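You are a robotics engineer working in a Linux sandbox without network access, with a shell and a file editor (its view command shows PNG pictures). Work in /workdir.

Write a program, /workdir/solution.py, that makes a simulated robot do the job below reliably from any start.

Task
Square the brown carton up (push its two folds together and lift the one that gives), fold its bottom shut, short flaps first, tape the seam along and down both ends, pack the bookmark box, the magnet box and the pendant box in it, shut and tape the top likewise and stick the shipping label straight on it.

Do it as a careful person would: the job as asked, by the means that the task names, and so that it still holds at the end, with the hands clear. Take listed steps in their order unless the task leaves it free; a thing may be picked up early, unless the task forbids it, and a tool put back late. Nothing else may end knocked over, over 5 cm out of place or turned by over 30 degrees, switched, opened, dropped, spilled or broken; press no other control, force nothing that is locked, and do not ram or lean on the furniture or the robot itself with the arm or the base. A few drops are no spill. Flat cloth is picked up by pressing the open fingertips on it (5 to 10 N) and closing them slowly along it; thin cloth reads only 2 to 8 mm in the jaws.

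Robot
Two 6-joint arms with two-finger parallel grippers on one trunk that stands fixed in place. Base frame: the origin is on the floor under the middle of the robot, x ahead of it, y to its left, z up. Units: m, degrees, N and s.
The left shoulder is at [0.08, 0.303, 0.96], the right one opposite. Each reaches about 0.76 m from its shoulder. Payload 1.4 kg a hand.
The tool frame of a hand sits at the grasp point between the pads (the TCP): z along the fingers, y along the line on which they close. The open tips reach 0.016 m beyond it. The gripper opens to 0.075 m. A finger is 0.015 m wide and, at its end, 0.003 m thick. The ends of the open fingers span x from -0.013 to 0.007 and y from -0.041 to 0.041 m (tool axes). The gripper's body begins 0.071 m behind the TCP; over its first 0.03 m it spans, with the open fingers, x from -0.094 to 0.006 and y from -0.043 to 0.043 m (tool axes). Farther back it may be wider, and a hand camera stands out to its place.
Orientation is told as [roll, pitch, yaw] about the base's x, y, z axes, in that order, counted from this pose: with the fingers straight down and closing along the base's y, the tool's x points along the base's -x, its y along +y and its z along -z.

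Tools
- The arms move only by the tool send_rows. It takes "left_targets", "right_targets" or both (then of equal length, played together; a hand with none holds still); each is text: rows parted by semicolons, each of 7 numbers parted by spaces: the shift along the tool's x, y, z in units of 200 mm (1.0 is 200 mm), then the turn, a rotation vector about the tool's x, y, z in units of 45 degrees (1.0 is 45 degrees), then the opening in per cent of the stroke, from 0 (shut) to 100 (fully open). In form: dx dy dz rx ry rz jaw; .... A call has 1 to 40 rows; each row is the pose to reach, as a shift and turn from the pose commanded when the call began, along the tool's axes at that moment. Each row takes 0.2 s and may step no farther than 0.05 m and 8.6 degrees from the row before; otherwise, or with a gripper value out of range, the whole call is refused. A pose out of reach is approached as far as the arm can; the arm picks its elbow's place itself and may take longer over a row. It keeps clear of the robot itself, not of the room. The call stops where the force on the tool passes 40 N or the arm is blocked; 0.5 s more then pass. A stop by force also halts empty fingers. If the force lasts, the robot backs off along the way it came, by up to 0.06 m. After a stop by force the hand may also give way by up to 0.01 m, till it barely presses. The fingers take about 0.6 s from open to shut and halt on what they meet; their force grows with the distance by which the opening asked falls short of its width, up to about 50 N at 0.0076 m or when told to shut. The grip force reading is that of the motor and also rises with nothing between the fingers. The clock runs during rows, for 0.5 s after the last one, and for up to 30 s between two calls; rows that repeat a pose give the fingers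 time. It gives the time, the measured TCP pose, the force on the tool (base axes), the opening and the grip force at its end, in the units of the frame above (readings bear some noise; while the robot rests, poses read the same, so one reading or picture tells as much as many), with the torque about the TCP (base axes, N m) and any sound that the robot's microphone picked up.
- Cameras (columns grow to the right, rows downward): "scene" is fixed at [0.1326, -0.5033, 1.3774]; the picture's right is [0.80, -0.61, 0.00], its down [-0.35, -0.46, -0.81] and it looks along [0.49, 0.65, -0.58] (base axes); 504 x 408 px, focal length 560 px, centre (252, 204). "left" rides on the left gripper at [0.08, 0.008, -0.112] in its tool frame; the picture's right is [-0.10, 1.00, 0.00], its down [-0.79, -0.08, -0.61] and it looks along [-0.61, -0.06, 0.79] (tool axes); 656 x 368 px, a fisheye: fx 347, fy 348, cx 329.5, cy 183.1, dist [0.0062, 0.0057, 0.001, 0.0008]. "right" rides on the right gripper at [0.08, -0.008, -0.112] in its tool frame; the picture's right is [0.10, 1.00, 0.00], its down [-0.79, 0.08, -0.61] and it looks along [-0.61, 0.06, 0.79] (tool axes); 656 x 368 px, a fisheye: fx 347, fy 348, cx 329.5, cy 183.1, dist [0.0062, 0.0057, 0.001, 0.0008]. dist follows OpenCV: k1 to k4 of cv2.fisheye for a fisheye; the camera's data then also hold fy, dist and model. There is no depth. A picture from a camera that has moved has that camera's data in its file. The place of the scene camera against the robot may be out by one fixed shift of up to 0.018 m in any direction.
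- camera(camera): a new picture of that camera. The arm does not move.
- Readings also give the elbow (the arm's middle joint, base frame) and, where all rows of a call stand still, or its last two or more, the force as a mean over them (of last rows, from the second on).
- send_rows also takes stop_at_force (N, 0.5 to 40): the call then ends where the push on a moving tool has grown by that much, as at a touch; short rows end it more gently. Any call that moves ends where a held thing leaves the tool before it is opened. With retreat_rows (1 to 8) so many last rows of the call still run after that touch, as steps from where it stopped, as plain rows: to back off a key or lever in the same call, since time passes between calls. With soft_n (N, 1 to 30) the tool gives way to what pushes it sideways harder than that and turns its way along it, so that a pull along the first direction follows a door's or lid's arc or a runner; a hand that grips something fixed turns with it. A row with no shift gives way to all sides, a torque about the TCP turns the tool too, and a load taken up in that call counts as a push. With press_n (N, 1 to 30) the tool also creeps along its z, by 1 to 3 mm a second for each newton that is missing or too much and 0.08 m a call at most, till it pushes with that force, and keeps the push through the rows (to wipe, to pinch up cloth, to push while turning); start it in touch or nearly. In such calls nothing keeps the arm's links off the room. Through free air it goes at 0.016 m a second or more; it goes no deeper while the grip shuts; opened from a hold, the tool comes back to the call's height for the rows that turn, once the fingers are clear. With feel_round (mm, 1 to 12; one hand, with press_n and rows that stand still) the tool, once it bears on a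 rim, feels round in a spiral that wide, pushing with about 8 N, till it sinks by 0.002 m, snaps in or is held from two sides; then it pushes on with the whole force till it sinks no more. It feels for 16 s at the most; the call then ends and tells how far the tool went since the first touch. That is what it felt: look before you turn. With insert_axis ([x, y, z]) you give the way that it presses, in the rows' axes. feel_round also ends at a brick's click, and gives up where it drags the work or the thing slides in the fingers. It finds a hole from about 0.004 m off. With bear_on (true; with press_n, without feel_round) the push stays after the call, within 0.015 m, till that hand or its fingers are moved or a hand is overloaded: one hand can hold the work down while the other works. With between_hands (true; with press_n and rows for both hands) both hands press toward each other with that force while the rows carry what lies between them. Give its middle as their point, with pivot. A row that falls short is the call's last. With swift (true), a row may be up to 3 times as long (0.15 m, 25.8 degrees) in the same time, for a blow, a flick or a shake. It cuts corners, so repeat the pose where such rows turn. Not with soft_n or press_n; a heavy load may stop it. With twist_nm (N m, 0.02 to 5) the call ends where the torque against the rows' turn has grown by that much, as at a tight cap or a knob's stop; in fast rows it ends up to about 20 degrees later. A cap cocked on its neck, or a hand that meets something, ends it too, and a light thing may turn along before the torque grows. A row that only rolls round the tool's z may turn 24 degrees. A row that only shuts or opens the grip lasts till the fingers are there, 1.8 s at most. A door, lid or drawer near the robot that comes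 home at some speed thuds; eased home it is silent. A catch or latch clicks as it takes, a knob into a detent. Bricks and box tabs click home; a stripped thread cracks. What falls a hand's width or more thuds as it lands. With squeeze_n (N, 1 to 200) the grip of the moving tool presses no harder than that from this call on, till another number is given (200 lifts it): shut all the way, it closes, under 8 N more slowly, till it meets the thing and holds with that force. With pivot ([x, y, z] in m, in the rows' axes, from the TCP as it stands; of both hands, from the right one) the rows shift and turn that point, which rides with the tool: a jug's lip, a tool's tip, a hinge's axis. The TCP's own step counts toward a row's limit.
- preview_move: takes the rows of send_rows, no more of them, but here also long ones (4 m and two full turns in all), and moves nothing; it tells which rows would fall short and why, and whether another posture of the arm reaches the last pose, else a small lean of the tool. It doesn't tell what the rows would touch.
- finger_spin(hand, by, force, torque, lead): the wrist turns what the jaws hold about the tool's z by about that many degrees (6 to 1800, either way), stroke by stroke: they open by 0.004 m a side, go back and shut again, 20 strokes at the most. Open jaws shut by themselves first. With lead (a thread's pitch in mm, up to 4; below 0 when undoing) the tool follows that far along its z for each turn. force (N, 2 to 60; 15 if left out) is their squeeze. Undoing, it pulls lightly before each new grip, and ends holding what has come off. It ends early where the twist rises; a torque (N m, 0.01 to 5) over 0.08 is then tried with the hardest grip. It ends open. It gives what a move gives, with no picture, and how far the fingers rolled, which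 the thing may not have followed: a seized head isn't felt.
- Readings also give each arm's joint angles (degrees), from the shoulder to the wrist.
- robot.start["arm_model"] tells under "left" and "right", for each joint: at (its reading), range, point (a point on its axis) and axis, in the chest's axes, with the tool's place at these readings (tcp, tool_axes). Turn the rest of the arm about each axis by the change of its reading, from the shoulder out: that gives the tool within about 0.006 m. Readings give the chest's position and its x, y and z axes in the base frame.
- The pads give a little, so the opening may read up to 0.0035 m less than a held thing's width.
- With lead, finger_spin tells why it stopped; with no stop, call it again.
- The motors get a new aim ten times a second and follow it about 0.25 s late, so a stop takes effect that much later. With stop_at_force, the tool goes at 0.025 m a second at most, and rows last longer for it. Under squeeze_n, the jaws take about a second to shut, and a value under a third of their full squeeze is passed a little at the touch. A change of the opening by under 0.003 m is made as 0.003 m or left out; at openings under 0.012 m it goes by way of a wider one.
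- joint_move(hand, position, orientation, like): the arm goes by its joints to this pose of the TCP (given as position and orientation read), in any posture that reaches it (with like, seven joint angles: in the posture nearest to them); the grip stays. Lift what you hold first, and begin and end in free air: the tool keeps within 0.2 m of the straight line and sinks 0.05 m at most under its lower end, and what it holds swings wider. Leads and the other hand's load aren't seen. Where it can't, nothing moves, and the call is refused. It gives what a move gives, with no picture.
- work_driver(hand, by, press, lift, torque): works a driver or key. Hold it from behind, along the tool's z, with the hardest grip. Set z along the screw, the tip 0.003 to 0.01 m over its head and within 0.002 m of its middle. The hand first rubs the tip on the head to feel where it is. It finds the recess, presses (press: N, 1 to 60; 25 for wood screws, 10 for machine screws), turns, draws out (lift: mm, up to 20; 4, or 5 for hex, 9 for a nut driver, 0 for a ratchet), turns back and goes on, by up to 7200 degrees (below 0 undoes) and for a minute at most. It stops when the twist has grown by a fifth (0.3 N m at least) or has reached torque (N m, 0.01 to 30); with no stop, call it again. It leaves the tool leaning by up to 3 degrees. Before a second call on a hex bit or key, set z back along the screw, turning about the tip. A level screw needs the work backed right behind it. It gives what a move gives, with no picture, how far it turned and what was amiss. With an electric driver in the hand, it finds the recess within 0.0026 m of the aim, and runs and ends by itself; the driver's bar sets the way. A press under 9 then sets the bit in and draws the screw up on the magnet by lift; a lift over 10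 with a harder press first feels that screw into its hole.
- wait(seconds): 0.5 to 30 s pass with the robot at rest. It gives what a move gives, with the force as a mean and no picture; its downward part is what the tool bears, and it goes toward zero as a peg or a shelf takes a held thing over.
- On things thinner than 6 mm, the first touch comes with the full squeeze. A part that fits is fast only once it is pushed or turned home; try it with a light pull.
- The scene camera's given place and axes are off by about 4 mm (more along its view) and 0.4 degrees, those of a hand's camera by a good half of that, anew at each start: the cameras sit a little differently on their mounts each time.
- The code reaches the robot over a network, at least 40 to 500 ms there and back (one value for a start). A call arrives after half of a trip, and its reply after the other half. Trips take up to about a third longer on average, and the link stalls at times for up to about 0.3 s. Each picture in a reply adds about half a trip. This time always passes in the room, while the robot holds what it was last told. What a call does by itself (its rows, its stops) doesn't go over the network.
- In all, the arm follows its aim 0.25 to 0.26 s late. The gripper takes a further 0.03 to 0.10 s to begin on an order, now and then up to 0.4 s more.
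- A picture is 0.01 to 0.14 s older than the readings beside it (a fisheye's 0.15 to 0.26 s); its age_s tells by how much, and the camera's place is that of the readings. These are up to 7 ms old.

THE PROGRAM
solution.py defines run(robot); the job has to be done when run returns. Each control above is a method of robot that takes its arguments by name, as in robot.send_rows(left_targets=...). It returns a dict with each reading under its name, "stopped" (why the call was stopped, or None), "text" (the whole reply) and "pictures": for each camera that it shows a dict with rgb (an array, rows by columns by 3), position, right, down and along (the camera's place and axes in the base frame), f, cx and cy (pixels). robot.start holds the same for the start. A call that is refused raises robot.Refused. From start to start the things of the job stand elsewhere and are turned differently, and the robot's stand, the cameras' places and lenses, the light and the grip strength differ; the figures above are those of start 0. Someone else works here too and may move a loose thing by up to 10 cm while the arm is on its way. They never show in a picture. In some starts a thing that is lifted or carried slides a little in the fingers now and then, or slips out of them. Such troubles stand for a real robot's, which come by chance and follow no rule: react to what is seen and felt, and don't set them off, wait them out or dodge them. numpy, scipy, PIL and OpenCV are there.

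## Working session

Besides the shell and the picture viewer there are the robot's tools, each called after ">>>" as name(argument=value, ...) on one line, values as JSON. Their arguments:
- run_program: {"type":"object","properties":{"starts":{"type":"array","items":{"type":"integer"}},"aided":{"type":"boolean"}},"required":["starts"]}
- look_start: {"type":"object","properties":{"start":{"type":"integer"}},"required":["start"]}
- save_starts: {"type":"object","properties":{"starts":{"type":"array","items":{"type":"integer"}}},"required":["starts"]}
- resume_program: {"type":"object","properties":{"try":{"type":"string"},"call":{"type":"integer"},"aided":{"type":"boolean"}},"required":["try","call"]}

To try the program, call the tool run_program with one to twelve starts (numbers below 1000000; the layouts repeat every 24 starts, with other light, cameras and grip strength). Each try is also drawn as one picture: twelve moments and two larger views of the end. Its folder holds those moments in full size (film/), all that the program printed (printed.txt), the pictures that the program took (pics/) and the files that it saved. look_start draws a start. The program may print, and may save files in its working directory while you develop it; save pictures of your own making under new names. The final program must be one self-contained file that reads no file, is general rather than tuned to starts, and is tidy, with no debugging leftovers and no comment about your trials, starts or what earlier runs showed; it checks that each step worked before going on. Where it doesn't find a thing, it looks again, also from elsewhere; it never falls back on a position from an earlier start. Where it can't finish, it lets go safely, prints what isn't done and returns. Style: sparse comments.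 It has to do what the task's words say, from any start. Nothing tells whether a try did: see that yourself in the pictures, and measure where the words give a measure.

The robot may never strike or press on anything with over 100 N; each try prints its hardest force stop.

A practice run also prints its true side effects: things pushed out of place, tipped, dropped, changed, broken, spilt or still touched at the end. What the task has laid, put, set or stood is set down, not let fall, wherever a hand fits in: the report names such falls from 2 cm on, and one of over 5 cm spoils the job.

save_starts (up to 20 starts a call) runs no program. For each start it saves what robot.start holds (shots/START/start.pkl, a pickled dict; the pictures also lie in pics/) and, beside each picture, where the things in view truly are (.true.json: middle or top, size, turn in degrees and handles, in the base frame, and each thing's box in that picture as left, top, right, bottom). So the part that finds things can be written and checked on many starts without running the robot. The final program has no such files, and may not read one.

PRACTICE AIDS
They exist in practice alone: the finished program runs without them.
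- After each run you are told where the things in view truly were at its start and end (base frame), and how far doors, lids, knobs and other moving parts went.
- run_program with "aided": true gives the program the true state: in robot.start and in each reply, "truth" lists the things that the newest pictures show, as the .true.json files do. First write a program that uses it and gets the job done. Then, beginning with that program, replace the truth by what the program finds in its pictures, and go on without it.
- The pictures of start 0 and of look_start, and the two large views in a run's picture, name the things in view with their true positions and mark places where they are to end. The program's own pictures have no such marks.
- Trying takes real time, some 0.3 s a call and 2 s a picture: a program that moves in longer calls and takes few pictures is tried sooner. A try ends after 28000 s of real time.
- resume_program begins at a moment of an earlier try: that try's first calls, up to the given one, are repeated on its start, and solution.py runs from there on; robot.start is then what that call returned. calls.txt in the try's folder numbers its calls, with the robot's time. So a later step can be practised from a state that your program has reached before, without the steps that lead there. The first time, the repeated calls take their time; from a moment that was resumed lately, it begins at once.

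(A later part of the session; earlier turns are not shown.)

View /workdir/v/a.png

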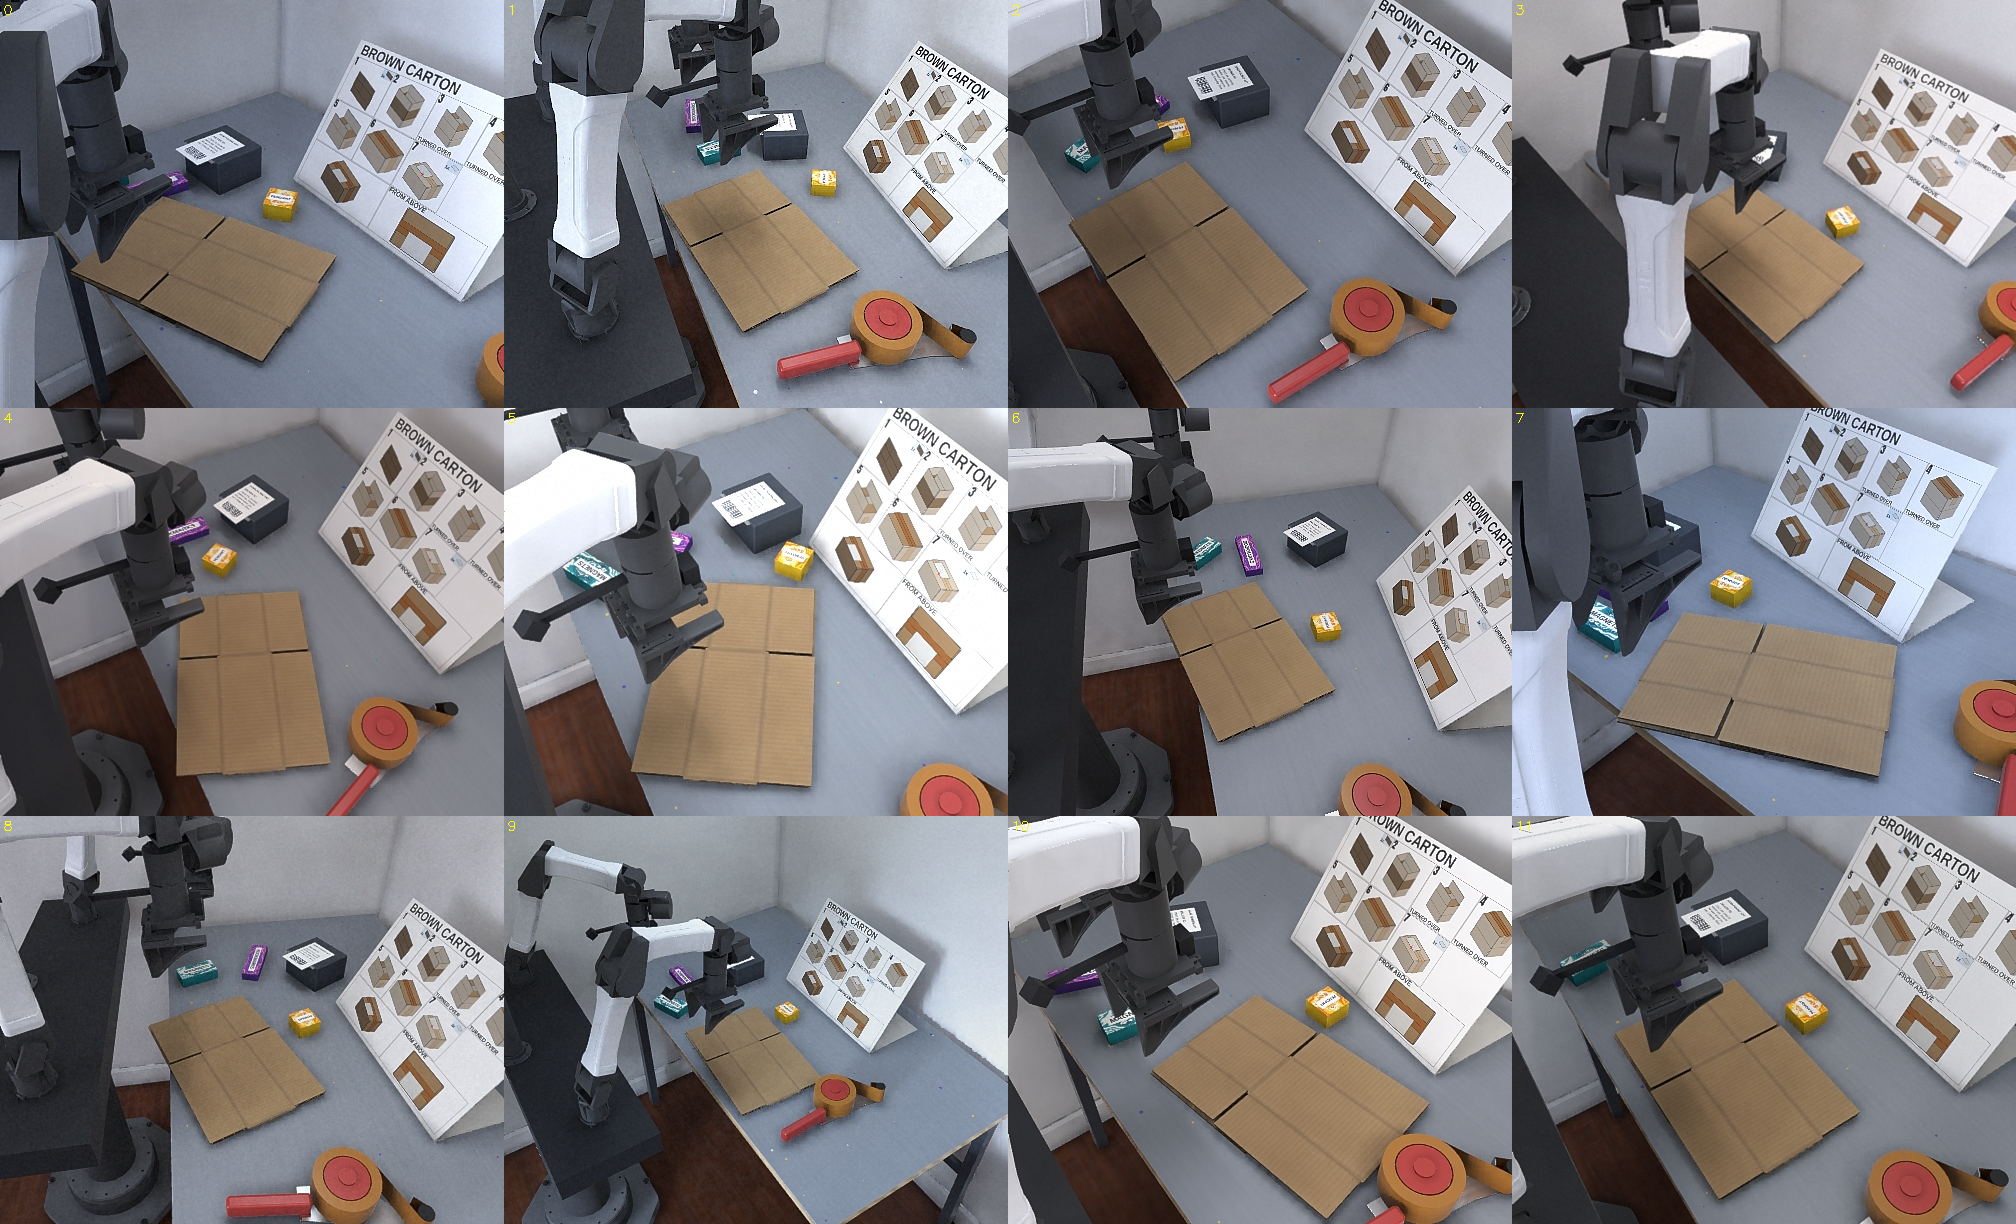

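View /workdir/v/b.png

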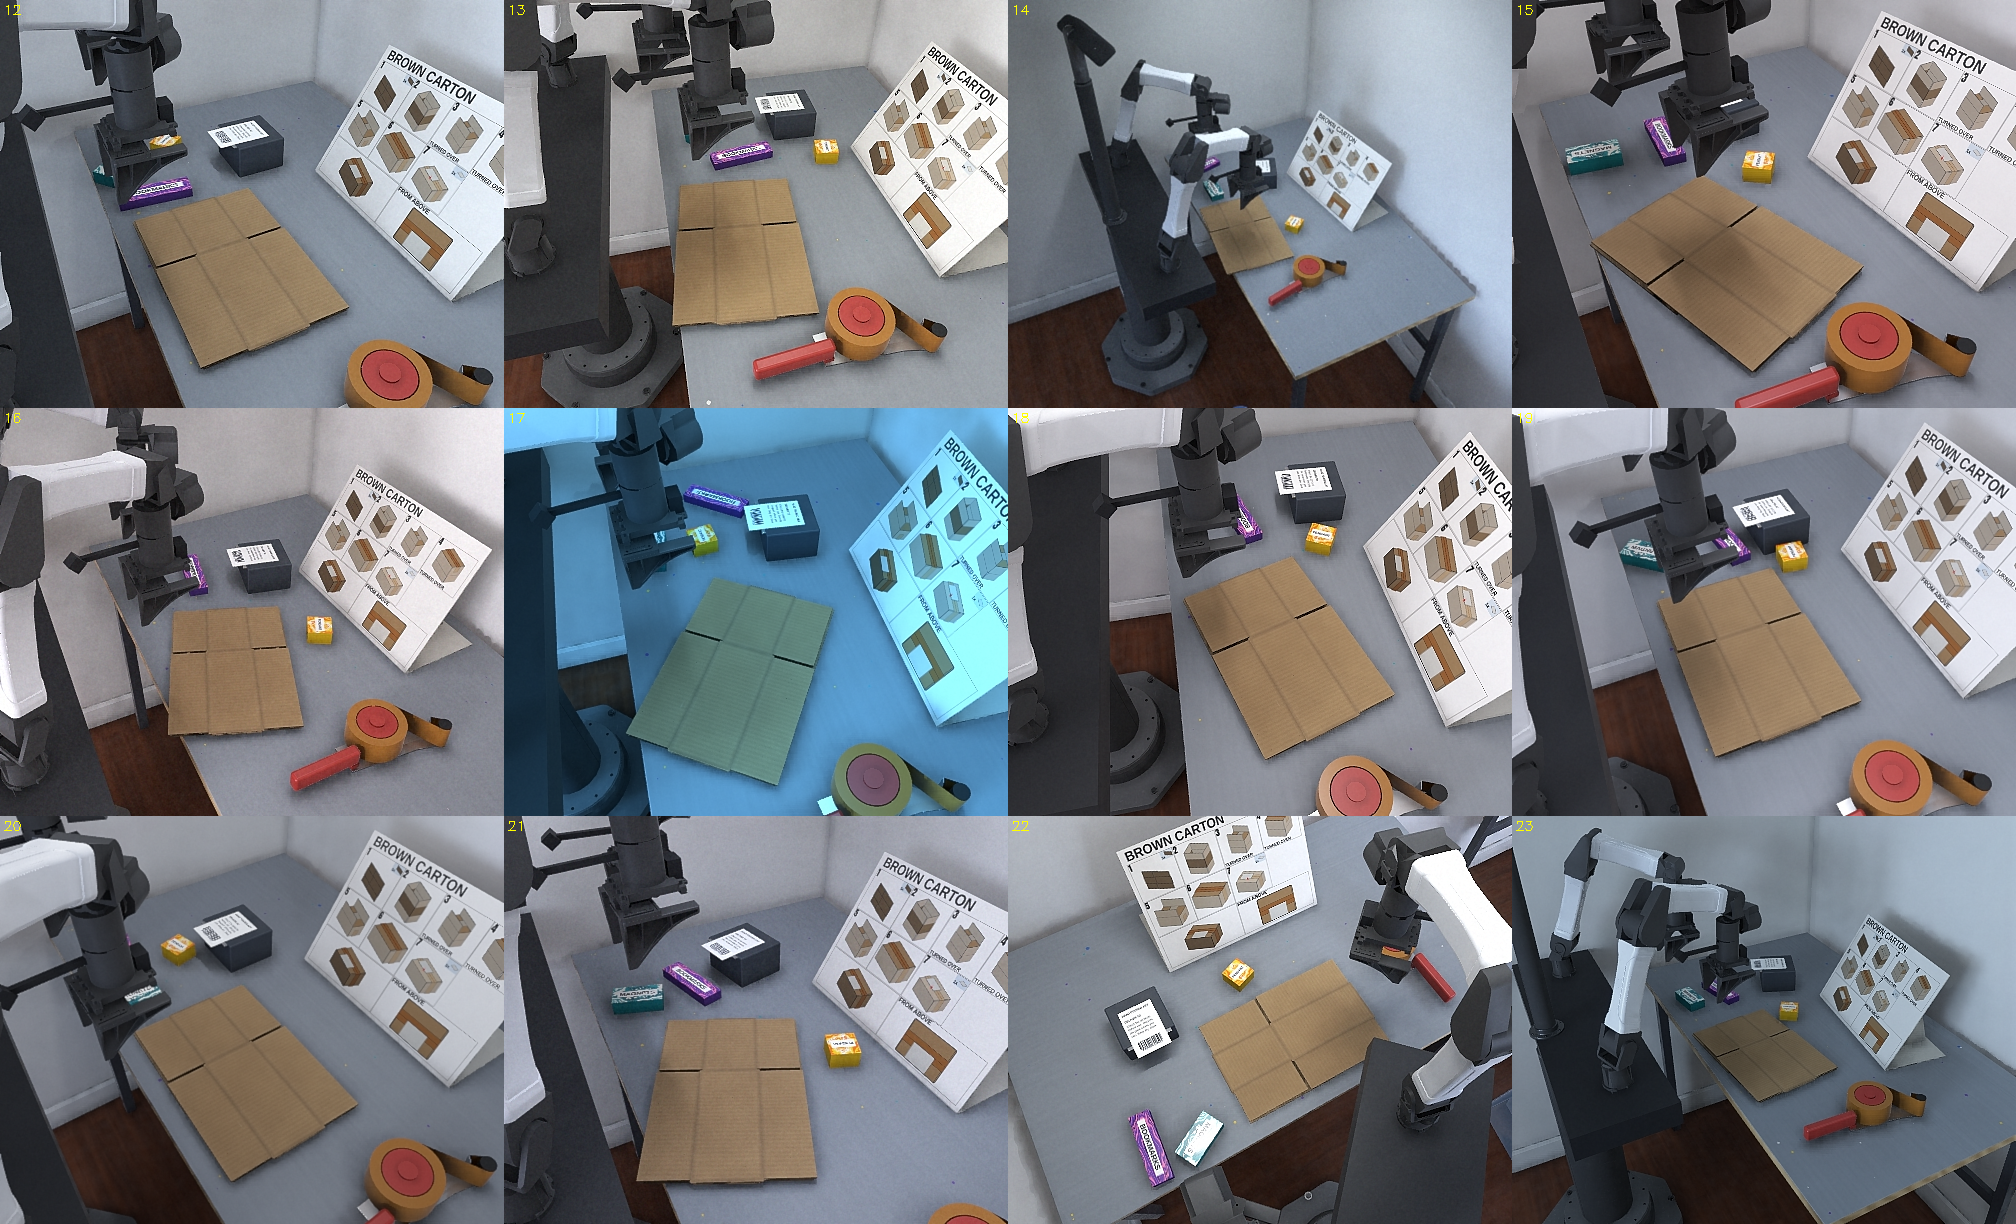

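View /workdir/v/c.png

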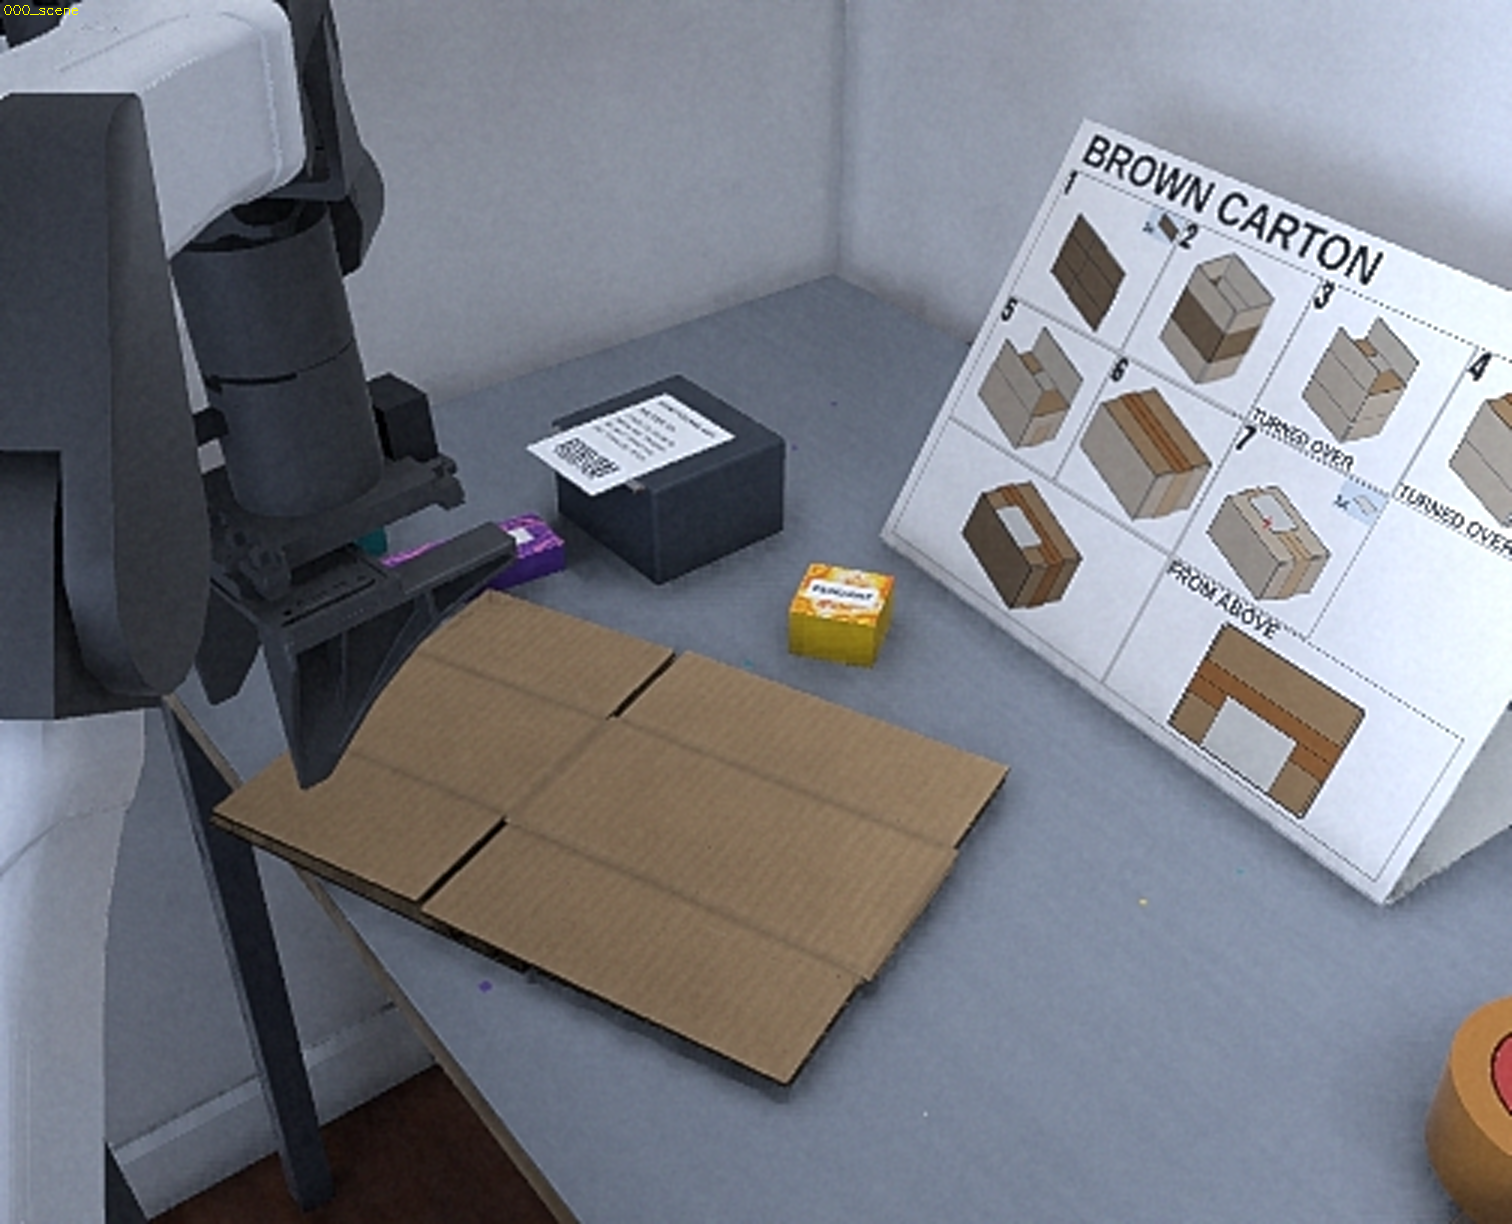

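```bash
cd /workdir; python3 -c "
import json,pickle,numpy as np
for i in range(26):
    T={}
    for c in ('scene','left','right'):
        for t in json.load(open(f'shots/{i}/pics/000_{c}.true.json'))['things']: T[t['name']]=t
    d=pickle.load(open(f'shots/{i}/start.pkl','rb'))
    print(i,'L',d['left_position'],'R',d['right_position'],'chest',d['chest position'][2], 'cam',d['pictures']['scene']['position'])
    for n,t in T.items():
        if 'size' in t: print('    ',n[:14],t.get('centre',t.get('top')),t['size'],t['yaw'],end='')
    print()
    if i in (1,22): print(list(T))
" | cut -c1-520
```

```text
0 L [0.3077, 0.3519, 1.0124] R [0.2707, 0.0355, 0.9562] chest 0.9601 cam [ 0.1326 -0.5033  1.3774]
     brown carton [0.449, 0.169, 0.742] [0.22, 0.101, 0.004] -68.0     bookmark box [0.506, 0.342, 0.751] [0.15, 0.045, 0.022] -5.0     brown carton i [0.408, 0.152, 0.818] [0.208, 0.138] -68.0     magnet box [0.456, 0.446, 0.755] [0.1, 0.052, 0.03] 106.0     pendant box [0.677, 0.143, 0.757] [0.054, 0.054, 0.034] -54.0     shipping label [0.638, 0.317, 0.815] [0.076, 0.114, 0.0] -88.0
1 L [0.3407, 0.2002, 0.9558] R [0.3186, -0.1001, 0.9557] chest 0.96 cam [ 0.1389 -0.6853  1.4062]
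     brown carton [0.359, -0.075, 0.742] [0.22, 0.101, 0.004] -83.0     bookmark box [0.398, 0.344, 0.751] [0.15, 0.045, 0.022] 74.0     brown carton i [0.315, -0.081, 0.818] [0.208, 0.138] -83.0     magnet box [0.403, 0.149, 0.755] [0.1, 0.052, 0.03] -177.0     pendant box [0.579, -0.071, 0.757] [0.054, 0.054, 0.034] 59.0     shipping label [0.54, 0.128, 0.815] [0.076, 0.114, 0.0] -110.0
['brown carton', 'bookmark box', 'brown carton inside', 'magnet box', 'pendant box', 'shipping label', 'brown carton left bottom flap', 'brown carton left wall', 'brown carton front bottom flap', 'brown carton back wall', 'brown carton back bottom flap', 'brown carton left top flap', 'brown carton front top flap', 'brown carton right bottom flap', 'brown carton right wall', 'brown carton back top flap']
2 L [0.2905, 0.1664, 1.0117] R [0.3206, -0.0936, 0.9559] chest 0.9601 cam [ 0.1988 -0.6863  1.5577]
     brown carton [0.387, -0.099, 0.742] [0.22, 0.101, 0.004] -88.0     bookmark box [0.514, 0.237, 0.751] [0.15, 0.045, 0.022] 109.0     brown carton i [0.343, -0.101, 0.818] [0.208, 0.138] -88.0     magnet box [0.372, 0.143, 0.755] [0.1, 0.052, 0.03] 20.0     pendant box [0.52, 0.079, 0.757] [0.054, 0.054, 0.034] 164.0     shipping label [0.649, 0.108, 0.815] [0.076, 0.114, 0.0] -101.0
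3 L [0.3095, 0.1246, 1.0084] R [0.3169, -0.1078, 0.9556] chest 0.96 cam [-0.0019 -0.575   1.4905]
     brown carton [0.396, -0.034, 0.742] [0.22, 0.101, 0.004] -89.0     bookmark box [0.454, 0.222, 0.751] [0.15, 0.045, 0.022] 93.0     brown carton i [0.352, -0.035, 0.818] [0.208, 0.138] -89.0     magnet box [0.348, 0.168, 0.755] [0.1, 0.052, 0.03] 49.0     pendant box [0.577, -0.185, 0.757] [0.054, 0.054, 0.034] 68.0     shipping label [0.563, 0.077, 0.815] [0.076, 0.114, 0.0] -55.0
4 L [0.3114, 0.119, 0.9843] R [0.3186, -0.1004, 0.9558] chest 0.9599 cam [ 0.2865 -0.5335  1.5378]
     bookmark box [0.491, 0.227, 0.751] [0.15, 0.045, 0.022] 0.0     brown carton i [0.464, -0.071, 0.818] [0.208, 0.138] -113.0     magnet box [0.386, 0.135, 0.755] [0.1, 0.052, 0.03] -134.0     pendant box [0.547, 0.107, 0.757] [0.054, 0.054, 0.034] 30.0     shipping label [0.649, 0.19, 0.815] [0.076, 0.114, 0.0] -75.0
5 L [0.364, 0.2765, 0.9554] R [0.3261, -0.075, 0.9561] chest 0.9601 cam [ 0.2833 -0.4737  1.5073]
     bookmark box [0.465, 0.306, 0.751] [0.15, 0.045, 0.022] -47.0     brown carton i [0.474, 0.053, 0.818] [0.208, 0.138] -123.0     magnet box [0.335, 0.264, 0.755] [0.1, 0.052, 0.03] 115.0     pendant box [0.671, 0.118, 0.757] [0.054, 0.054, 0.034] 124.0     shipping label [0.643, 0.242, 0.815] [0.076, 0.114, 0.0] -87.0
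6 L [0.3569, 0.2491, 0.9554] R [0.3178, -0.1037, 0.9555] chest 0.9602 cam [ 0.3721 -0.6471  1.4731]
     brown carton [0.463, -0.002, 0.742] [0.22, 0.101, 0.004] -78.0     bookmark box [0.568, 0.233, 0.751] [0.15, 0.045, 0.022] -91.0     brown carton i [0.419, -0.012, 0.818] [0.208, 0.138] -78.0     magnet box [0.447, 0.265, 0.755] [0.1, 0.052, 0.03] 39.0     pendant box [0.676, -0.068, 0.757] [0.054, 0.054, 0.034] 87.0     shipping label [0.728, 0.212, 0.815] [0.076, 0.114, 0.0] -67.0
7 L [0.2879, 0.1682, 1.0179] R [0.264, -0.0721, 0.9863] chest 0.9599 cam [ 0.0345 -0.4891  1.3575]
     brown carton [0.463, -0.038, 0.742] [0.22, 0.101, 0.004] -65.0     bookmark box [0.497, 0.217, 0.751] [0.15, 0.045, 0.022] -86.0     brown carton i [0.423, -0.056, 0.818] [0.208, 0.138] -65.0     magnet box [0.415, 0.173, 0.755] [0.1, 0.052, 0.03] -87.0     pendant box [0.624, 0.085, 0.757] [0.054, 0.054, 0.034] -85.0     shipping label [0.593, 0.274, 0.815] [0.076, 0.114, 0.0] -87.0     label feeder [0.619, 0.275, 0.777] [0.12, 0.118, 0.075] -87.0
8 L [0.3077, 0.1327, 0.9555] R [0.2814, -0.1791, 1.0113] chest 0.9599 cam [ 0.3373 -0.813   1.4229]
     brown carton [0.376, -0.109, 0.742] [0.22, 0.101, 0.004] -71.0     bookmark box [0.515, 0.172, 0.751] [0.15, 0.045, 0.022] -111.0     brown carton i [0.333, -0.123, 0.818] [0.208, 0.138] -71.0     magnet box [0.349, 0.135, 0.755] [0.1, 0.052, 0.03] 18.0     pendant box [0.585, -0.11, 0.757] [0.054, 0.054, 0.034] -163.0     shipping label [0.641, 0.085, 0.815] [0.076, 0.114, 0.0] -63.0
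9 L [0.3249, 0.0774, 0.9561] R [0.3717, -0.2384, 0.9556] chest 0.9598 cam [-0.079  -1.1923  1.9043]
     bookmark box [0.528, 0.163, 0.751] [0.15, 0.045, 0.022] 90.0     brown carton i [0.487, -0.165, 0.818] [0.208, 0.138] -94.0     magnet box [0.43, 0.071, 0.755] [0.1, 0.052, 0.03] -69.0     pendant box [0.714, -0.157, 0.757] [0.054, 0.054, 0.034] -85.0     shipping label [0.685, 0.11, 0.815] [0.076, 0.114, 0.0] -90.0     red tape gun [0.583, -0.516, 0.769] [0.307, 0.125, 0.058] 2.0     label feeder [0.711, 0.11, 0.777] [0.12, 0.118, 0.075] -90.0
10 L [0.3069, 0.1329, 0.9557] R [0.3123, -0.1144, 0.9563] chest 0.96 cam [ 0.1357 -0.5826  1.4629]
     brown carton [0.495, -0.102, 0.742] [0.22, 0.101, 0.004] -81.0     bookmark box [0.375, 0.253, 0.751] [0.15, 0.045, 0.022] 161.0     brown carton i [0.451, -0.109, 0.818] [0.208, 0.138] -81.0     magnet box [0.38, 0.098, 0.755] [0.1, 0.052, 0.03] -7.0     pendant box [0.673, -0.086, 0.757] [0.054, 0.054, 0.034] -177.0     shipping label [0.54, 0.227, 0.815] [0.076, 0.114, 0.0] -113.0     label feeder [0.564, 0.217, 0.777] [0.12, 0.118, 0.075] -113.0
11 L [0.3603, 0.1651, 0.9557] R [0.3064, -0.1332, 0.9558] chest 0.9601 cam [ 0.1765 -0.6138  1.4864]
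     brown carton [0.435, -0.055, 0.742] [0.22, 0.101, 0.004] -90.0     bookmark box [0.45, 0.175, 0.751] [0.15, 0.045, 0.022] -93.0     brown carton i [0.39, -0.055, 0.818] [0.208, 0.138] -90.0     magnet box [0.344, 0.24, 0.755] [0.1, 0.052, 0.03] 9.0     pendant box [0.613, -0.103, 0.757] [0.054, 0.054, 0.034] 92.0     shipping label [0.585, 0.16, 0.815] [0.076, 0.114, 0.0] -90.0     label feeder [0.611, 0.16, 0.777] [0.12, 0.118, 0.075] -90.0
12 L [0.311, 0.245, 1.0011] R [0.2703, -0.0439, 0.9559] chest 0.96 cam [ 0.19   -0.655   1.3755]
     brown carton [0.435, -0.005, 0.742] [0.22, 0.101, 0.004] -90.0     bookmark box [0.373, 0.164, 0.751] [0.15, 0.045, 0.022] -6.0     brown carton i [0.39, -0.005, 0.818] [0.208, 0.138] -90.0     magnet box [0.326, 0.285, 0.755] [0.1, 0.052, 0.03] 40.0     pendant box [0.451, 0.324, 0.757] [0.054, 0.054, 0.034] -140.0     shipping label [0.585, 0.21, 0.815] [0.076, 0.114, 0.0] -90.0
13 L [0.2672, 0.0537, 0.987] R [0.3388, -0.2035, 0.9853] chest 0.96 cam [ 0.3099 -0.7943  1.4126]
     bookmark box [0.469, 0.026, 0.751] [0.15, 0.045, 0.022] 7.0     brown carton i [0.374, -0.162, 0.818] [0.208, 0.138] -98.0     magnet box [0.397, 0.139, 0.755] [0.1, 0.052, 0.03] 37.0     pendant box [0.674, -0.015, 0.757] [0.054, 0.054, 0.034] -102.0     shipping label [0.595, 0.138, 0.815] [0.076, 0.114, 0.0] -93.0
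14 L [0.3166, 0.1042, 0.9881] R [0.3422, -0.197, 0.9557] chest 0.9599 cam [-0.2358 -1.5222  2.2534]
     brown carton [0.395, -0.093, 0.742] [0.22, 0.101, 0.004] -96.0     bookmark box [0.389, 0.255, 0.751] [0.15, 0.045, 0.022] -167.0     brown carton i [0.35, -0.088, 0.818] [0.208, 0.138] -96.0     magnet box [0.371, 0.095, 0.755] [0.1, 0.052, 0.03] -91.0     pendant box [0.568, -0.226, 0.757] [0.054, 0.054, 0.034] 36.0     shipping label [0.558, 0.091, 0.815] [0.076, 0.114, 0.0] -113.0     label feeder [0.582, 0.081, 0.777] [0.12, 0.118, 0.075] -113.0     red tape gun [0.462, -0.475, 0.769] [0.307, 0.125, 0.058
15 L [0.3179, 0.1043, 0.9556] R [0.357, -0.1654, 0.9564] chest 0.9599 cam [ 0.1726 -0.7602  1.3933]
     brown carton [0.369, -0.098, 0.742] [0.22, 0.101, 0.004] -69.0     bookmark box [0.422, 0.183, 0.751] [0.15, 0.045, 0.022] -93.0     brown carton i [0.327, -0.113, 0.818] [0.208, 0.138] -69.0     magnet box [0.28, 0.183, 0.755] [0.1, 0.052, 0.03] 173.0     pendant box [0.547, 0.006, 0.757] [0.054, 0.054, 0.034] 54.0     shipping label [0.525, 0.185, 0.815] [0.076, 0.114, 0.0] -85.0
16 L [0.3541, 0.1783, 0.9554] R [0.3011, -0.1437, 0.9814] chest 0.9599 cam [ 0.14   -0.9057  1.5946]
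     bookmark box [0.525, 0.204, 0.751] [0.15, 0.045, 0.022] 79.0     brown carton i [0.465, -0.039, 0.818] [0.208, 0.138] -111.0     magnet box [0.408, 0.182, 0.755] [0.1, 0.052, 0.03] 73.0     pendant box [0.696, -0.126, 0.757] [0.054, 0.054, 0.034] -119.0     shipping label [0.657, 0.132, 0.815] [0.076, 0.114, 0.0] -103.0     label feeder [0.682, 0.126, 0.777] [0.12, 0.118, 0.075] -103.0
17 L [0.3066, 0.1311, 0.9557] R [0.3171, -0.1049, 0.956] chest 0.96 cam [ 0.3507 -0.6581  1.4905]
     bookmark box [0.521, 0.255, 0.751] [0.15, 0.045, 0.022] 140.0     brown carton i [0.466, -0.11, 0.818] [0.208, 0.138] -125.0     magnet box [0.355, 0.126, 0.755] [0.1, 0.052, 0.03] 80.0     pendant box [0.461, 0.125, 0.757] [0.054, 0.054, 0.034] 95.0     shipping label [0.611, 0.096, 0.815] [0.076, 0.114, 0.0] -97.0
18 L [0.3459, 0.191, 0.9559] R [0.3187, -0.1022, 0.9557] chest 0.9602 cam [ 0.3546 -0.6245  1.5216]
     brown carton [0.446, -0.099, 0.742] [0.22, 0.101, 0.004] -74.0     bookmark box [0.443, 0.173, 0.751] [0.15, 0.045, 0.022] 104.0     brown carton i [0.404, -0.111, 0.818] [0.208, 0.138] -74.0     magnet box [0.319, 0.195, 0.755] [0.1, 0.052, 0.03] -89.0     pendant box [0.604, 0.066, 0.757] [0.054, 0.054, 0.034] -29.0     shipping label [0.591, 0.194, 0.815] [0.076, 0.114, 0.0] -93.0     label feeder [0.617, 0.192, 0.777] [0.12, 0.118, 0.075] -93.0
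19 L [0.3231, 0.2258, 1.0022] R [0.3224, -0.0821, 0.9563] chest 0.9599 cam [ 0.2487 -0.6162  1.4576]
     brown carton [0.435, -0.005, 0.742] [0.22, 0.101, 0.004] -90.0     bookmark box [0.498, 0.222, 0.751] [0.15, 0.045, 0.022] 97.0     brown carton i [0.39, -0.005, 0.818] [0.208, 0.138] -90.0     magnet box [0.325, 0.236, 0.755] [0.1, 0.052, 0.03] -41.0     pendant box [0.606, 0.106, 0.757] [0.054, 0.054, 0.034] 83.0     shipping label [0.585, 0.21, 0.815] [0.076, 0.114, 0.0] -90.0
20 L [0.2862, 0.1704, 1.0067] R [0.2686, -0.0553, 0.9557] chest 0.9599 cam [ 0.1931 -0.5607  1.4731]
     bookmark box [0.432, 0.315, 0.751] [0.15, 0.045, 0.022] 77.0     brown carton i [0.44, -0.005, 0.818] [0.208, 0.138] -90.0     magnet box [0.4, 0.18, 0.755] [0.1, 0.052, 0.03] -6.0     pendant box [0.544, 0.267, 0.757] [0.054, 0.054, 0.034] -76.0     shipping label [0.635, 0.21, 0.815] [0.076, 0.114, 0.0] -90.0
21 L [0.3078, 0.1321, 0.9782] R [0.2603, -0.0815, 1.0184] chest 0.9599 cam [ 0.1515 -0.6921  1.3816]
     bookmark box [0.429, 0.165, 0.751] [0.15, 0.045, 0.022] -74.0     brown carton i [0.369, -0.06, 0.818] [0.208, 0.138] -115.0     magnet box [0.31, 0.154, 0.755] [0.1, 0.052, 0.03] -19.0     pendant box [0.591, -0.165, 0.757] [0.054, 0.054, 0.034] 159.0     shipping label [0.534, 0.174, 0.815] [0.076, 0.114, 0.0] -78.0     label feeder [0.56, 0.18, 0.777] [0.12, 0.118, 0.075] -78.0
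22 L [0.2739, -0.0028, 0.9556] R [0.1581, -0.5386, 1.0099] chest 0.9599 cam [ 0.3006 -0.0392  1.7419]
     brown carton [0.375, -0.382, 0.742] [0.22, 0.101, 0.004] -135.0     bookmark box [0.544, -0.112, 0.751] [0.15, 0.045, 0.022] 131.0     brown carton i [0.343, -0.35, 0.818] [0.208, 0.138] -135.0     magnet box [0.453, -0.155, 0.755] [0.1, 0.052, 0.03] 74.0     pendant box [0.489, -0.544, 0.757] [0.054, 0.054, 0.034] -113.0     shipping label [0.633, -0.336, 0.815] [0.076, 0.114, 0.0] -135.0     red tape gun [0.119, -0.707, 0.769] [0.307, 0.125, 0.058] -43.0
['brown carton', 'bookmark box', 'brown carton inside', 'magnet box', 'pendant box', 'shipping label', 'brown carton right bottom flap', 'brown carton right wall', 'brown carton back bottom flap', 'brown carton back wall', 'brown carton back top flap', 'red tape gun', 'brown carton left bottom flap', 'brown carton front bottom flap', 'brown carton left wall', 'brown carton front top flap']
23 L [0.3191, 0.098, 0.9557] R [0.354, -0.1744, 0.9559] chest 0.96 cam [-0.1105 -1.3537  1.6922]
     brown carton [0.471, -0.139, 0.742] [0.22, 0.101, 0.004] -85.0     bookmark box [0.508, 0.138, 0.751] [0.15, 0.045, 0.022] 102.0     brown carton i [0.426, -0.142, 0.818] [0.208, 0.138] -85.0     magnet box [0.399, 0.131, 0.755] [0.1, 0.052, 0.03] -82.0     pendant box [0.64, -0.086, 0.757] [0.054, 0.054, 0.034] 145.0     shipping label [0.681, 0.124, 0.815] [0.076, 0.114, 0.0] -113.0
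24 L [0.241, 0.3121, 1.0] R [0.2723, 0.0102, 0.9564] chest 0.9601 cam [ 0.3638 -0.3465  1.6228]
     brown carton [0.449, 0.169, 0.742] [0.22, 0.101, 0.004] -68.0     bookmark box [0.506, 0.342, 0.751] [0.15, 0.045, 0.022] -5.0     brown carton i [0.408, 0.152, 0.818] [0.208, 0.138] -68.0     magnet box [0.456, 0.446, 0.755] [0.1, 0.052, 0.03] 106.0     pendant box [0.677, 0.143, 0.757] [0.054, 0.054, 0.034] -54.0     shipping label [0.638, 0.317, 0.815] [0.076, 0.114, 0.0] -88.0
25 L [0.3118, 0.1195, 0.9767] R [0.2631, -0.0752, 0.9789] chest 0.96 cam [ 0.2337 -0.6482  1.4908]
     brown carton [0.359, -0.075, 0.742] [0.22, 0.101, 0.004] -83.0     bookmark box [0.398, 0.344, 0.751] [0.15, 0.045, 0.022] 74.0     brown carton i [0.315, -0.081, 0.818] [0.208, 0.138] -83.0     magnet box [0.403, 0.149, 0.755] [0.1, 0.052, 0.03] -177.0     pendant box [0.579, -0.071, 0.757] [0.054, 0.054, 0.034] 59.0     shipping label [0.54, 0.128, 0.815] [0.076, 0.114, 0.0] -110.0     label feeder [0.564, 0.119, 0.777] [0.12, 0.118, 0.075] -110.0
```

```bash
cd /workdir; cat > solution.py <<'EOF'
import os, sys, time
import numpy as np
def run(robot):
    print(os.getcwd(), sys.version, [m for m in dir(robot) if not m.startswith('_')])
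    print(os.listdir('.'))
    def show(r):
        print({k:v for k,v in r.items() if k not in ('pictures','text','arm_model','truth')}, list(r.get('pictures',{})))
        print(r['text'][-600:])
    t=time.time()
    r=robot.joint_move(hand='right',position=[0.33,-0.47,1.0],orientation=[0,0,0]); show(r); print(time.time()-t)
    r=robot.camera(camera='right'); show(r); print(time.time()-t)
    r=robot.camera(camera='scene'); print(time.time()-t)
    r=robot.send_rows(right_targets='0 0 0.2 0 0 0 100; 0 0 0.4 0 0 0 100'); show(r); print(time.time()-t)
    r=robot.camera(camera='right')
    r=robot.preview_move(right_targets='0 0 0.2 0 0 0 100; -3 0 0.4 0 0 0 100'); show(r); print(time.time()-t)
    r=robot.joint_move(hand='right',position=[0.55,-0.25,1.0],orientation=[0,-30,0]); show(r); print(time.time()-t)
    r=robot.camera(camera='right')
    r=robot.joint_move(hand='left',position=[0.55,0.1,1.0],orientation=[0,-10,-20]); show(r); print(time.time()-t)
    r=robot.camera(camera='left')
EOF
```

```text
(no output)
```

>>> run_program(starts=[1], aided=true)

```text
start 1: the program crashed; ended at 5 s after 9 calls; force stops 0; side effects: none; picture: runs/003_start1/film.png
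truly, at the start (base frame, m): brown carton middle [0.359, -0.075, 0.742], turned -83.0 degrees; bookmark box middle [0.398, 0.344, 0.751], turned 74.0 degrees; brown carton inside top [0.315, -0.081, 0.818], turned -83.0 degrees; magnet box middle [0.403, 0.149, 0.755], turned -177.0 degrees; pendant box middle [0.579, -0.071, 0.757], turned 59.0 degrees; shipping label middle [0.54, 0.128, 0.815], turned -110.0 degrees; brown carton left bottom flap middle [0.27, -0.051, 0.748], turned to 0.0 degrees (shut 90.0, open 0.0); brown carton left wall middle [0.354, -0.04, 0.748], turned to 2.0 degrees (shut 90.0, open 0.0); brown carton front bottom flap middle [0.271, -0.087, 0.742], turned to 0.0 degrees (shut 90.0, open 0.0); brown carton back wall middle [0.378, -0.224, 0.751], turned to 178.0 degrees (shut 90.0, open 0.0); brown carton back bottom flap middle [0.29, -0.235, 0.751], turned to 0.0 degrees (shut 90.0, open 0.0); brown carton left top flap middle [0.439, -0.03, 0.748], turned to 0.0 degrees (shut 90.0, open 0.0); brown carton front top flap middle [0.447, -0.064, 0.742], turned to 0.0 degrees (shut 90.0, open 0.0); brown carton right bottom flap middle [0.298, -0.27, 0.744], turned to -0.0 degrees (shut 90.0, open 0.0); brown carton right wall middle [0.383, -0.259, 0.744], turned to 2.0 degrees (shut 90.0, open 0.0); brown carton back top flap middle [0.466, -0.212, 0.751], turned to 0.0 degrees (shut 90.0, open 0.0)
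truly, at the end (base frame, m): brown carton middle [0.359, -0.075, 0.742], turned -83.0 degrees; bookmark box middle [0.398, 0.344, 0.751], turned 74.0 degrees; brown carton inside top [0.315, -0.081, 0.818], turned -83.0 degrees; magnet box middle [0.403, 0.149, 0.755], turned -177.0 degrees; pendant box middle [0.579, -0.071, 0.757], turned 59.0 degrees; shipping label middle [0.54, 0.128, 0.815], turned -110.0 degrees; brown carton back top flap middle [0.466, -0.212, 0.751], turned to 0.0 degrees (shut 90.0, open 0.0); brown carton right top flap middle [0.467, -0.248, 0.744], turned to -0.0 degrees (shut 90.0, open 0.0); label feeder middle [0.564, 0.119, 0.777], turned -110.0 degrees; leaflet middle [0.785, -0.173, 0.873], turned -95.0 degrees; brown carton back wall middle [0.378, -0.224, 0.751], turned to 178.0 degrees (shut 90.0, open 0.0); brown carton right wall middle [0.383, -0.259, 0.744], turned to 2.0 degrees (shut 90.0, open 0.0); red tape gun middle [0.442, -0.443, 0.769], turned -9.0 degrees; brown carton left wall middle [0.354, -0.04, 0.748], turned to 2.0 degrees (shut 90.0, open 0.0); brown carton left top flap middle [0.439, -0.03, 0.748], turned to 0.0 degrees (shut 90.0, open 0.0); brown carton front top flap middle [0.447, -0.064, 0.742], turned to 0.0 degrees (shut 90.0, open 0.0)
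truly, parts that move: brown carton left bottom flap turns from 90 (shut) to 0 (open) degrees: 0 at the start, 0 to 0 on the way, 0 at the end; brown carton left wall turns from 90 (shut) to 0 (open) degrees: 2 at the start, 2 to 2 on the way, 2 at the end; brown carton front bottom flap turns from 90 (shut) to 0 (open) degrees: 0 at the start, 0 to 0 on the way, 0 at the end; brown carton back wall turns from 90 (shut) to 0 (open) degrees: 178 at the start, 178 to 178 on the way, 178 at the end; brown carton back bottom flap turns from 90 (shut) to 0 (open) degrees: 0 at the start, 0 to 0 on the way, 0 at the end; brown carton left top flap turns from 90 (shut) to 0 (open) degrees: 0 at the start, 0 to 0 on the way, 0 at the end; brown carton front top flap turns from 90 (shut) to 0 (open) degrees: 0 at the start, 0 to 0 on the way, 0 at the end; brown carton right bottom flap turns from 90 (shut) to 0 (open) degrees: -0 at the start, -0 to -0 on the way, -0 at the end
, 0.96]
chest axes: [[1.0, 0.0, 0.0], [0.0, 1.0, 0.0], [0.0, 0.0, 1.0]]
4.702125549316406
{'stopped': None, 'right hand would fall short': 'row 2 (row 2: joint 4 at its end (1 is at the shoulder); short by 0.429 m and 0.0 degrees; no clear posture reaches the last pose from here)'} []
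right hand would fall short: row 2 (row 2: joint 4 at its end (1 is at the shoulder); short by 0.429 m and 0.0 degrees; no clear posture reaches the last pose from here)
5.924892425537109
{'stopped': None, 't': 4.4, 'left_position': [0.3407, 0.2005, 0.9558], 'left_orientation': [-0.3, -0.3, -0.2], 'left_force': [-0.3, 0.0, 0.1], 'left_torque': [-0.01, -0.01, -0.01], 'left_opening': 0.075, 'left_gripper_force': 0.0, 'left_joint angles': [16.9, 14.6, 0.0, 93.5, 71.6, 89.8, 16.8], 'left_elbow': [0.1431, 0.2751, 1.215], 'right_position': [0.5496, -0.2504, 1.0001], 'right_orientation': [0.2, -30.0, 0.2], 'right_force': [2.9, 1.1, 1.5], 'right_torque': [0.0, -0.03, 0.04], 'right_opening': 0.075, 'right_gripper_force': 0.1, 'right_joint angles': [6.3, 32.7, 0.0, 60.1, 57.3, 92.8, 5.2], 'right_elbow': [0.2219, -0.2819, 1.182], 'chest position': [0.0002, -0.0001, 0.96], 'chest axes': [[1.0, 0.0001, 0.0], [-0.0001, 1.0, 0.0], [0.0, 0.0, 1.0]]} []
left_force: [-0.3, 0.0, 0.1]
left_torque: [-0.01, -0.01, -0.01]
left_opening: 0.075
left_gripper_force: 0.0
left_joint angles: [16.9, 14.6, 0.0, 93.5, 71.6, 89.8, 16.8]
left_elbow: [0.1431, 0.2751, 1.215]
right_position: [0.5496, -0.2504, 1.0001]
right_orientation: [0.2, -30.0, 0.2]
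right_force: [2.9, 1.1, 1.5]
right_torque: [0.0, -0.03, 0.04]
right_opening: 0.075
right_gripper_force: 0.1
right_joint angles: [6.3, 32.7, 0.0, 60.1, 57.3, 92.8, 5.2]
right_elbow: [0.2219, -0.2819, 1.182]
chest position: [0.0002, -0.0001, 0.96]
chest axes: [[1.0, 0.0001, 0.0], [-0.0001, 1.0, 0.0], [0.0, 0.0, 1.0]]
7.433374881744385
Traceback (most recent call last):
  File "solution.py", line 18, in run
    r=robot.joint_move(hand='left',position=[0.55,0.1,1.0],orientation=[0,-10,-20]); show(r); print(time.time()-t)
Refused: it found no way there; nothing moved
```

```bash
cd /workdir; ls -R runs/003_start1; cat runs/003_start1/calls.txt; cut -c1-900 runs/003_start1/printed.txt | grep -v '^left_\|^right_\|^chest' | head -40
```

```text
runs/003_start1:
calls.txt
film
film.png
pics
printed.txt
solution.py

runs/003_start1/film:
00_0s.png
01_0s.png
02_0s.png
03_2s.png
04_2s.png
05_2s.png
06_2s.png
07_2s.png
08_2s.png
09_5s.png
10_5s.png
11_5s.png

runs/003_start1/pics:
000_left.json
000_left.png
000_right.json
000_right.png
000_scene.json
000_scene.png
002_right.json
002_right.png
003_scene.json
003_scene.png
005_right.json
005_right.png
008_right.json
008_right.png
1 1.5 s joint_move
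2 1.6 s camera
3 1.8 s camera
4 2.9 s send_rows
5 3.0 s camera
6 3.2 s preview_move
7 4.4 s joint_move
8 4.5 s camera
/workdir/runs/003_start1 3.13.15 (main, Aug  5 2026, 12:25:43) [GCC 15.3.0] ['Refused', 'start']
['.link', 'solution.py', 'printed.txt', 'pics']
{'stopped': None, 't': 1.5, 'left_position': [0.3407, 0.2, 0.9558], 'left_orientation': [-0.3, -0.3, -0.2], 'left_force': [0.6, 0.3, 0.0], 'left_torque': [0.0, 0.01, -0.01], 'left_opening': 0.075, 'left_gripper_force': 0.1, 'left_joint angles': [17.0, 14.7, 0.0, 93.5, 71.6, 89.8, 16.8], 'left_elbow': [0.1431, 0.2751, 1.215], 'right_position': [0.3304, -0.4707, 0.9989], 'right_orientation': [-0.4, 0.2, -0.2], 'right_force': [-0.6, 0.6, -1.1], 'right_torque': [-0.04, 0.03, -0.03], 'right_opening': 0.075, 'right_gripper_force': 0.1, 'right_joint angles': [-28.3, 19.3, 0.0, 77.6, 83.0, 90.4, -28.1], 'right_elbow': [0.1539, -0.3509, 1.2091], 'chest position': [0.0002, -0.0001, 0.96], 'chest axes': [[1.0, -0.0002, 0.0], [0.0002, 1.0, 0.0], [0.0, 0.0, 1.0]]} []
force: [0.6, 0.3, 0.0]
1.5529780387878418
{'stopped': None, 'taken': ''} ['right']
taken
2.7039899826049805
3.2700068950653076
{'stopped': None, 't': 2.9, 'left_position': [0.3407, 0.2002, 0.9558], 'left_orientation': [-0.3, -0.3, -0.2], 'left_force': [-0.3, -0.8, -0.1], 'left_torque': [0.0, 0.03, 0.01], 'left_opening': 0.075, 'left_gripper_force': 0.1, 'left_joint angles': [17.0, 14.7, 0.0, 93.5, 71.6, 89.8, 16.8], 'left_elbow': [0.1431, 0.2751, 1.215], 'right_position': [0.3286, -0.4695, 0.9234], 'right_orientation': [-0.5, 0.1, -0.1], 'right_force': [0.2, -0.5, 1.2], 'right_torque': [0.0, 0.08, -0.01], 'right_opening': 0.075, 'right_gripper_force': 0.1, 'right_joint angles': [-28.3, 19.2, 0.0, 95.0, 65.6, 90.4, -28.2], 'right_elbow': [0.1539, -0.3509, 1.2091],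 "right joints allow a turn about the tool's z of": [150.0, -90.0], 'chest position': [0.0002, -0.0001, 0.96], 'chest axes': [[1.0, 0.0, 0.0], [0.0, 1.0, 0.0], [0.0, 0.0, 1.0]]} []

right joints allow a turn about the tool's z of: [150.0, -90.0]
4.702125549316406
{'stopped': None, 'right hand would fall short': 'row 2 (row 2: joint 4 at its end (1 is at the shoulder); short by 0.429 m and 0.0 degrees; no clear posture reaches the last pose from here)'} []
right hand would fall short: row 2 (row 2: joint 4 at its end (1 is at the shoulder); short by 0.429 m and 0.0 degrees; no clear posture reaches the last pose from here)
5.924892425537109
{'stopped': None, 't': 4.4, 'left_position': [0.3407, 0.2005, 0.9558], 'left_orientation': [-0.3, -0.3, -0.2], 'left_force': [-0.3, 0.0, 0.1], 'left_torque': [-0.01, -0.01, -0.01], 'left_opening': 0.075, 'left_gripper_force': 0.0, 'left_joint angles': [16.9, 14.6, 0.0, 93.5, 71.6, 89.8, 16.8], 'left_elbow': [0.1431, 0.2751, 1.215], 'right_position': [0.5496, -0.2504, 1.0001], 'right_orientation': [0.2, -30.0, 0.2], 'right_force': [2.9, 1.1, 1.5], 'right_torque': [0.0, -0.03, 0.04], 'right_opening': 0.075, 'right_gripper_force': 0.1, 'right_joint angles': [6.3, 32.7, 0.0, 60.1, 57.3, 92.8, 5.2], 'right_elbow': [0.2219, -0.2819, 1.182], 'chest position': [0.0002, -0.0001, 0.96], 'chest axes': [[1.0, 0.0001, 0.0], [-0.0001, 1.0, 0.0], [0.0, 0.0, 1.0]]} []
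7.433374881744385
Traceback (most recent call last):
  File "solution.py", line 18, in run
    r=robot.joint_move(hand='left',position=[0.55,0.1,1.0],orientation=[0,-10,-20]); show(r); print(time.time()-t)
Refused: it found no way there; nothing moved
```

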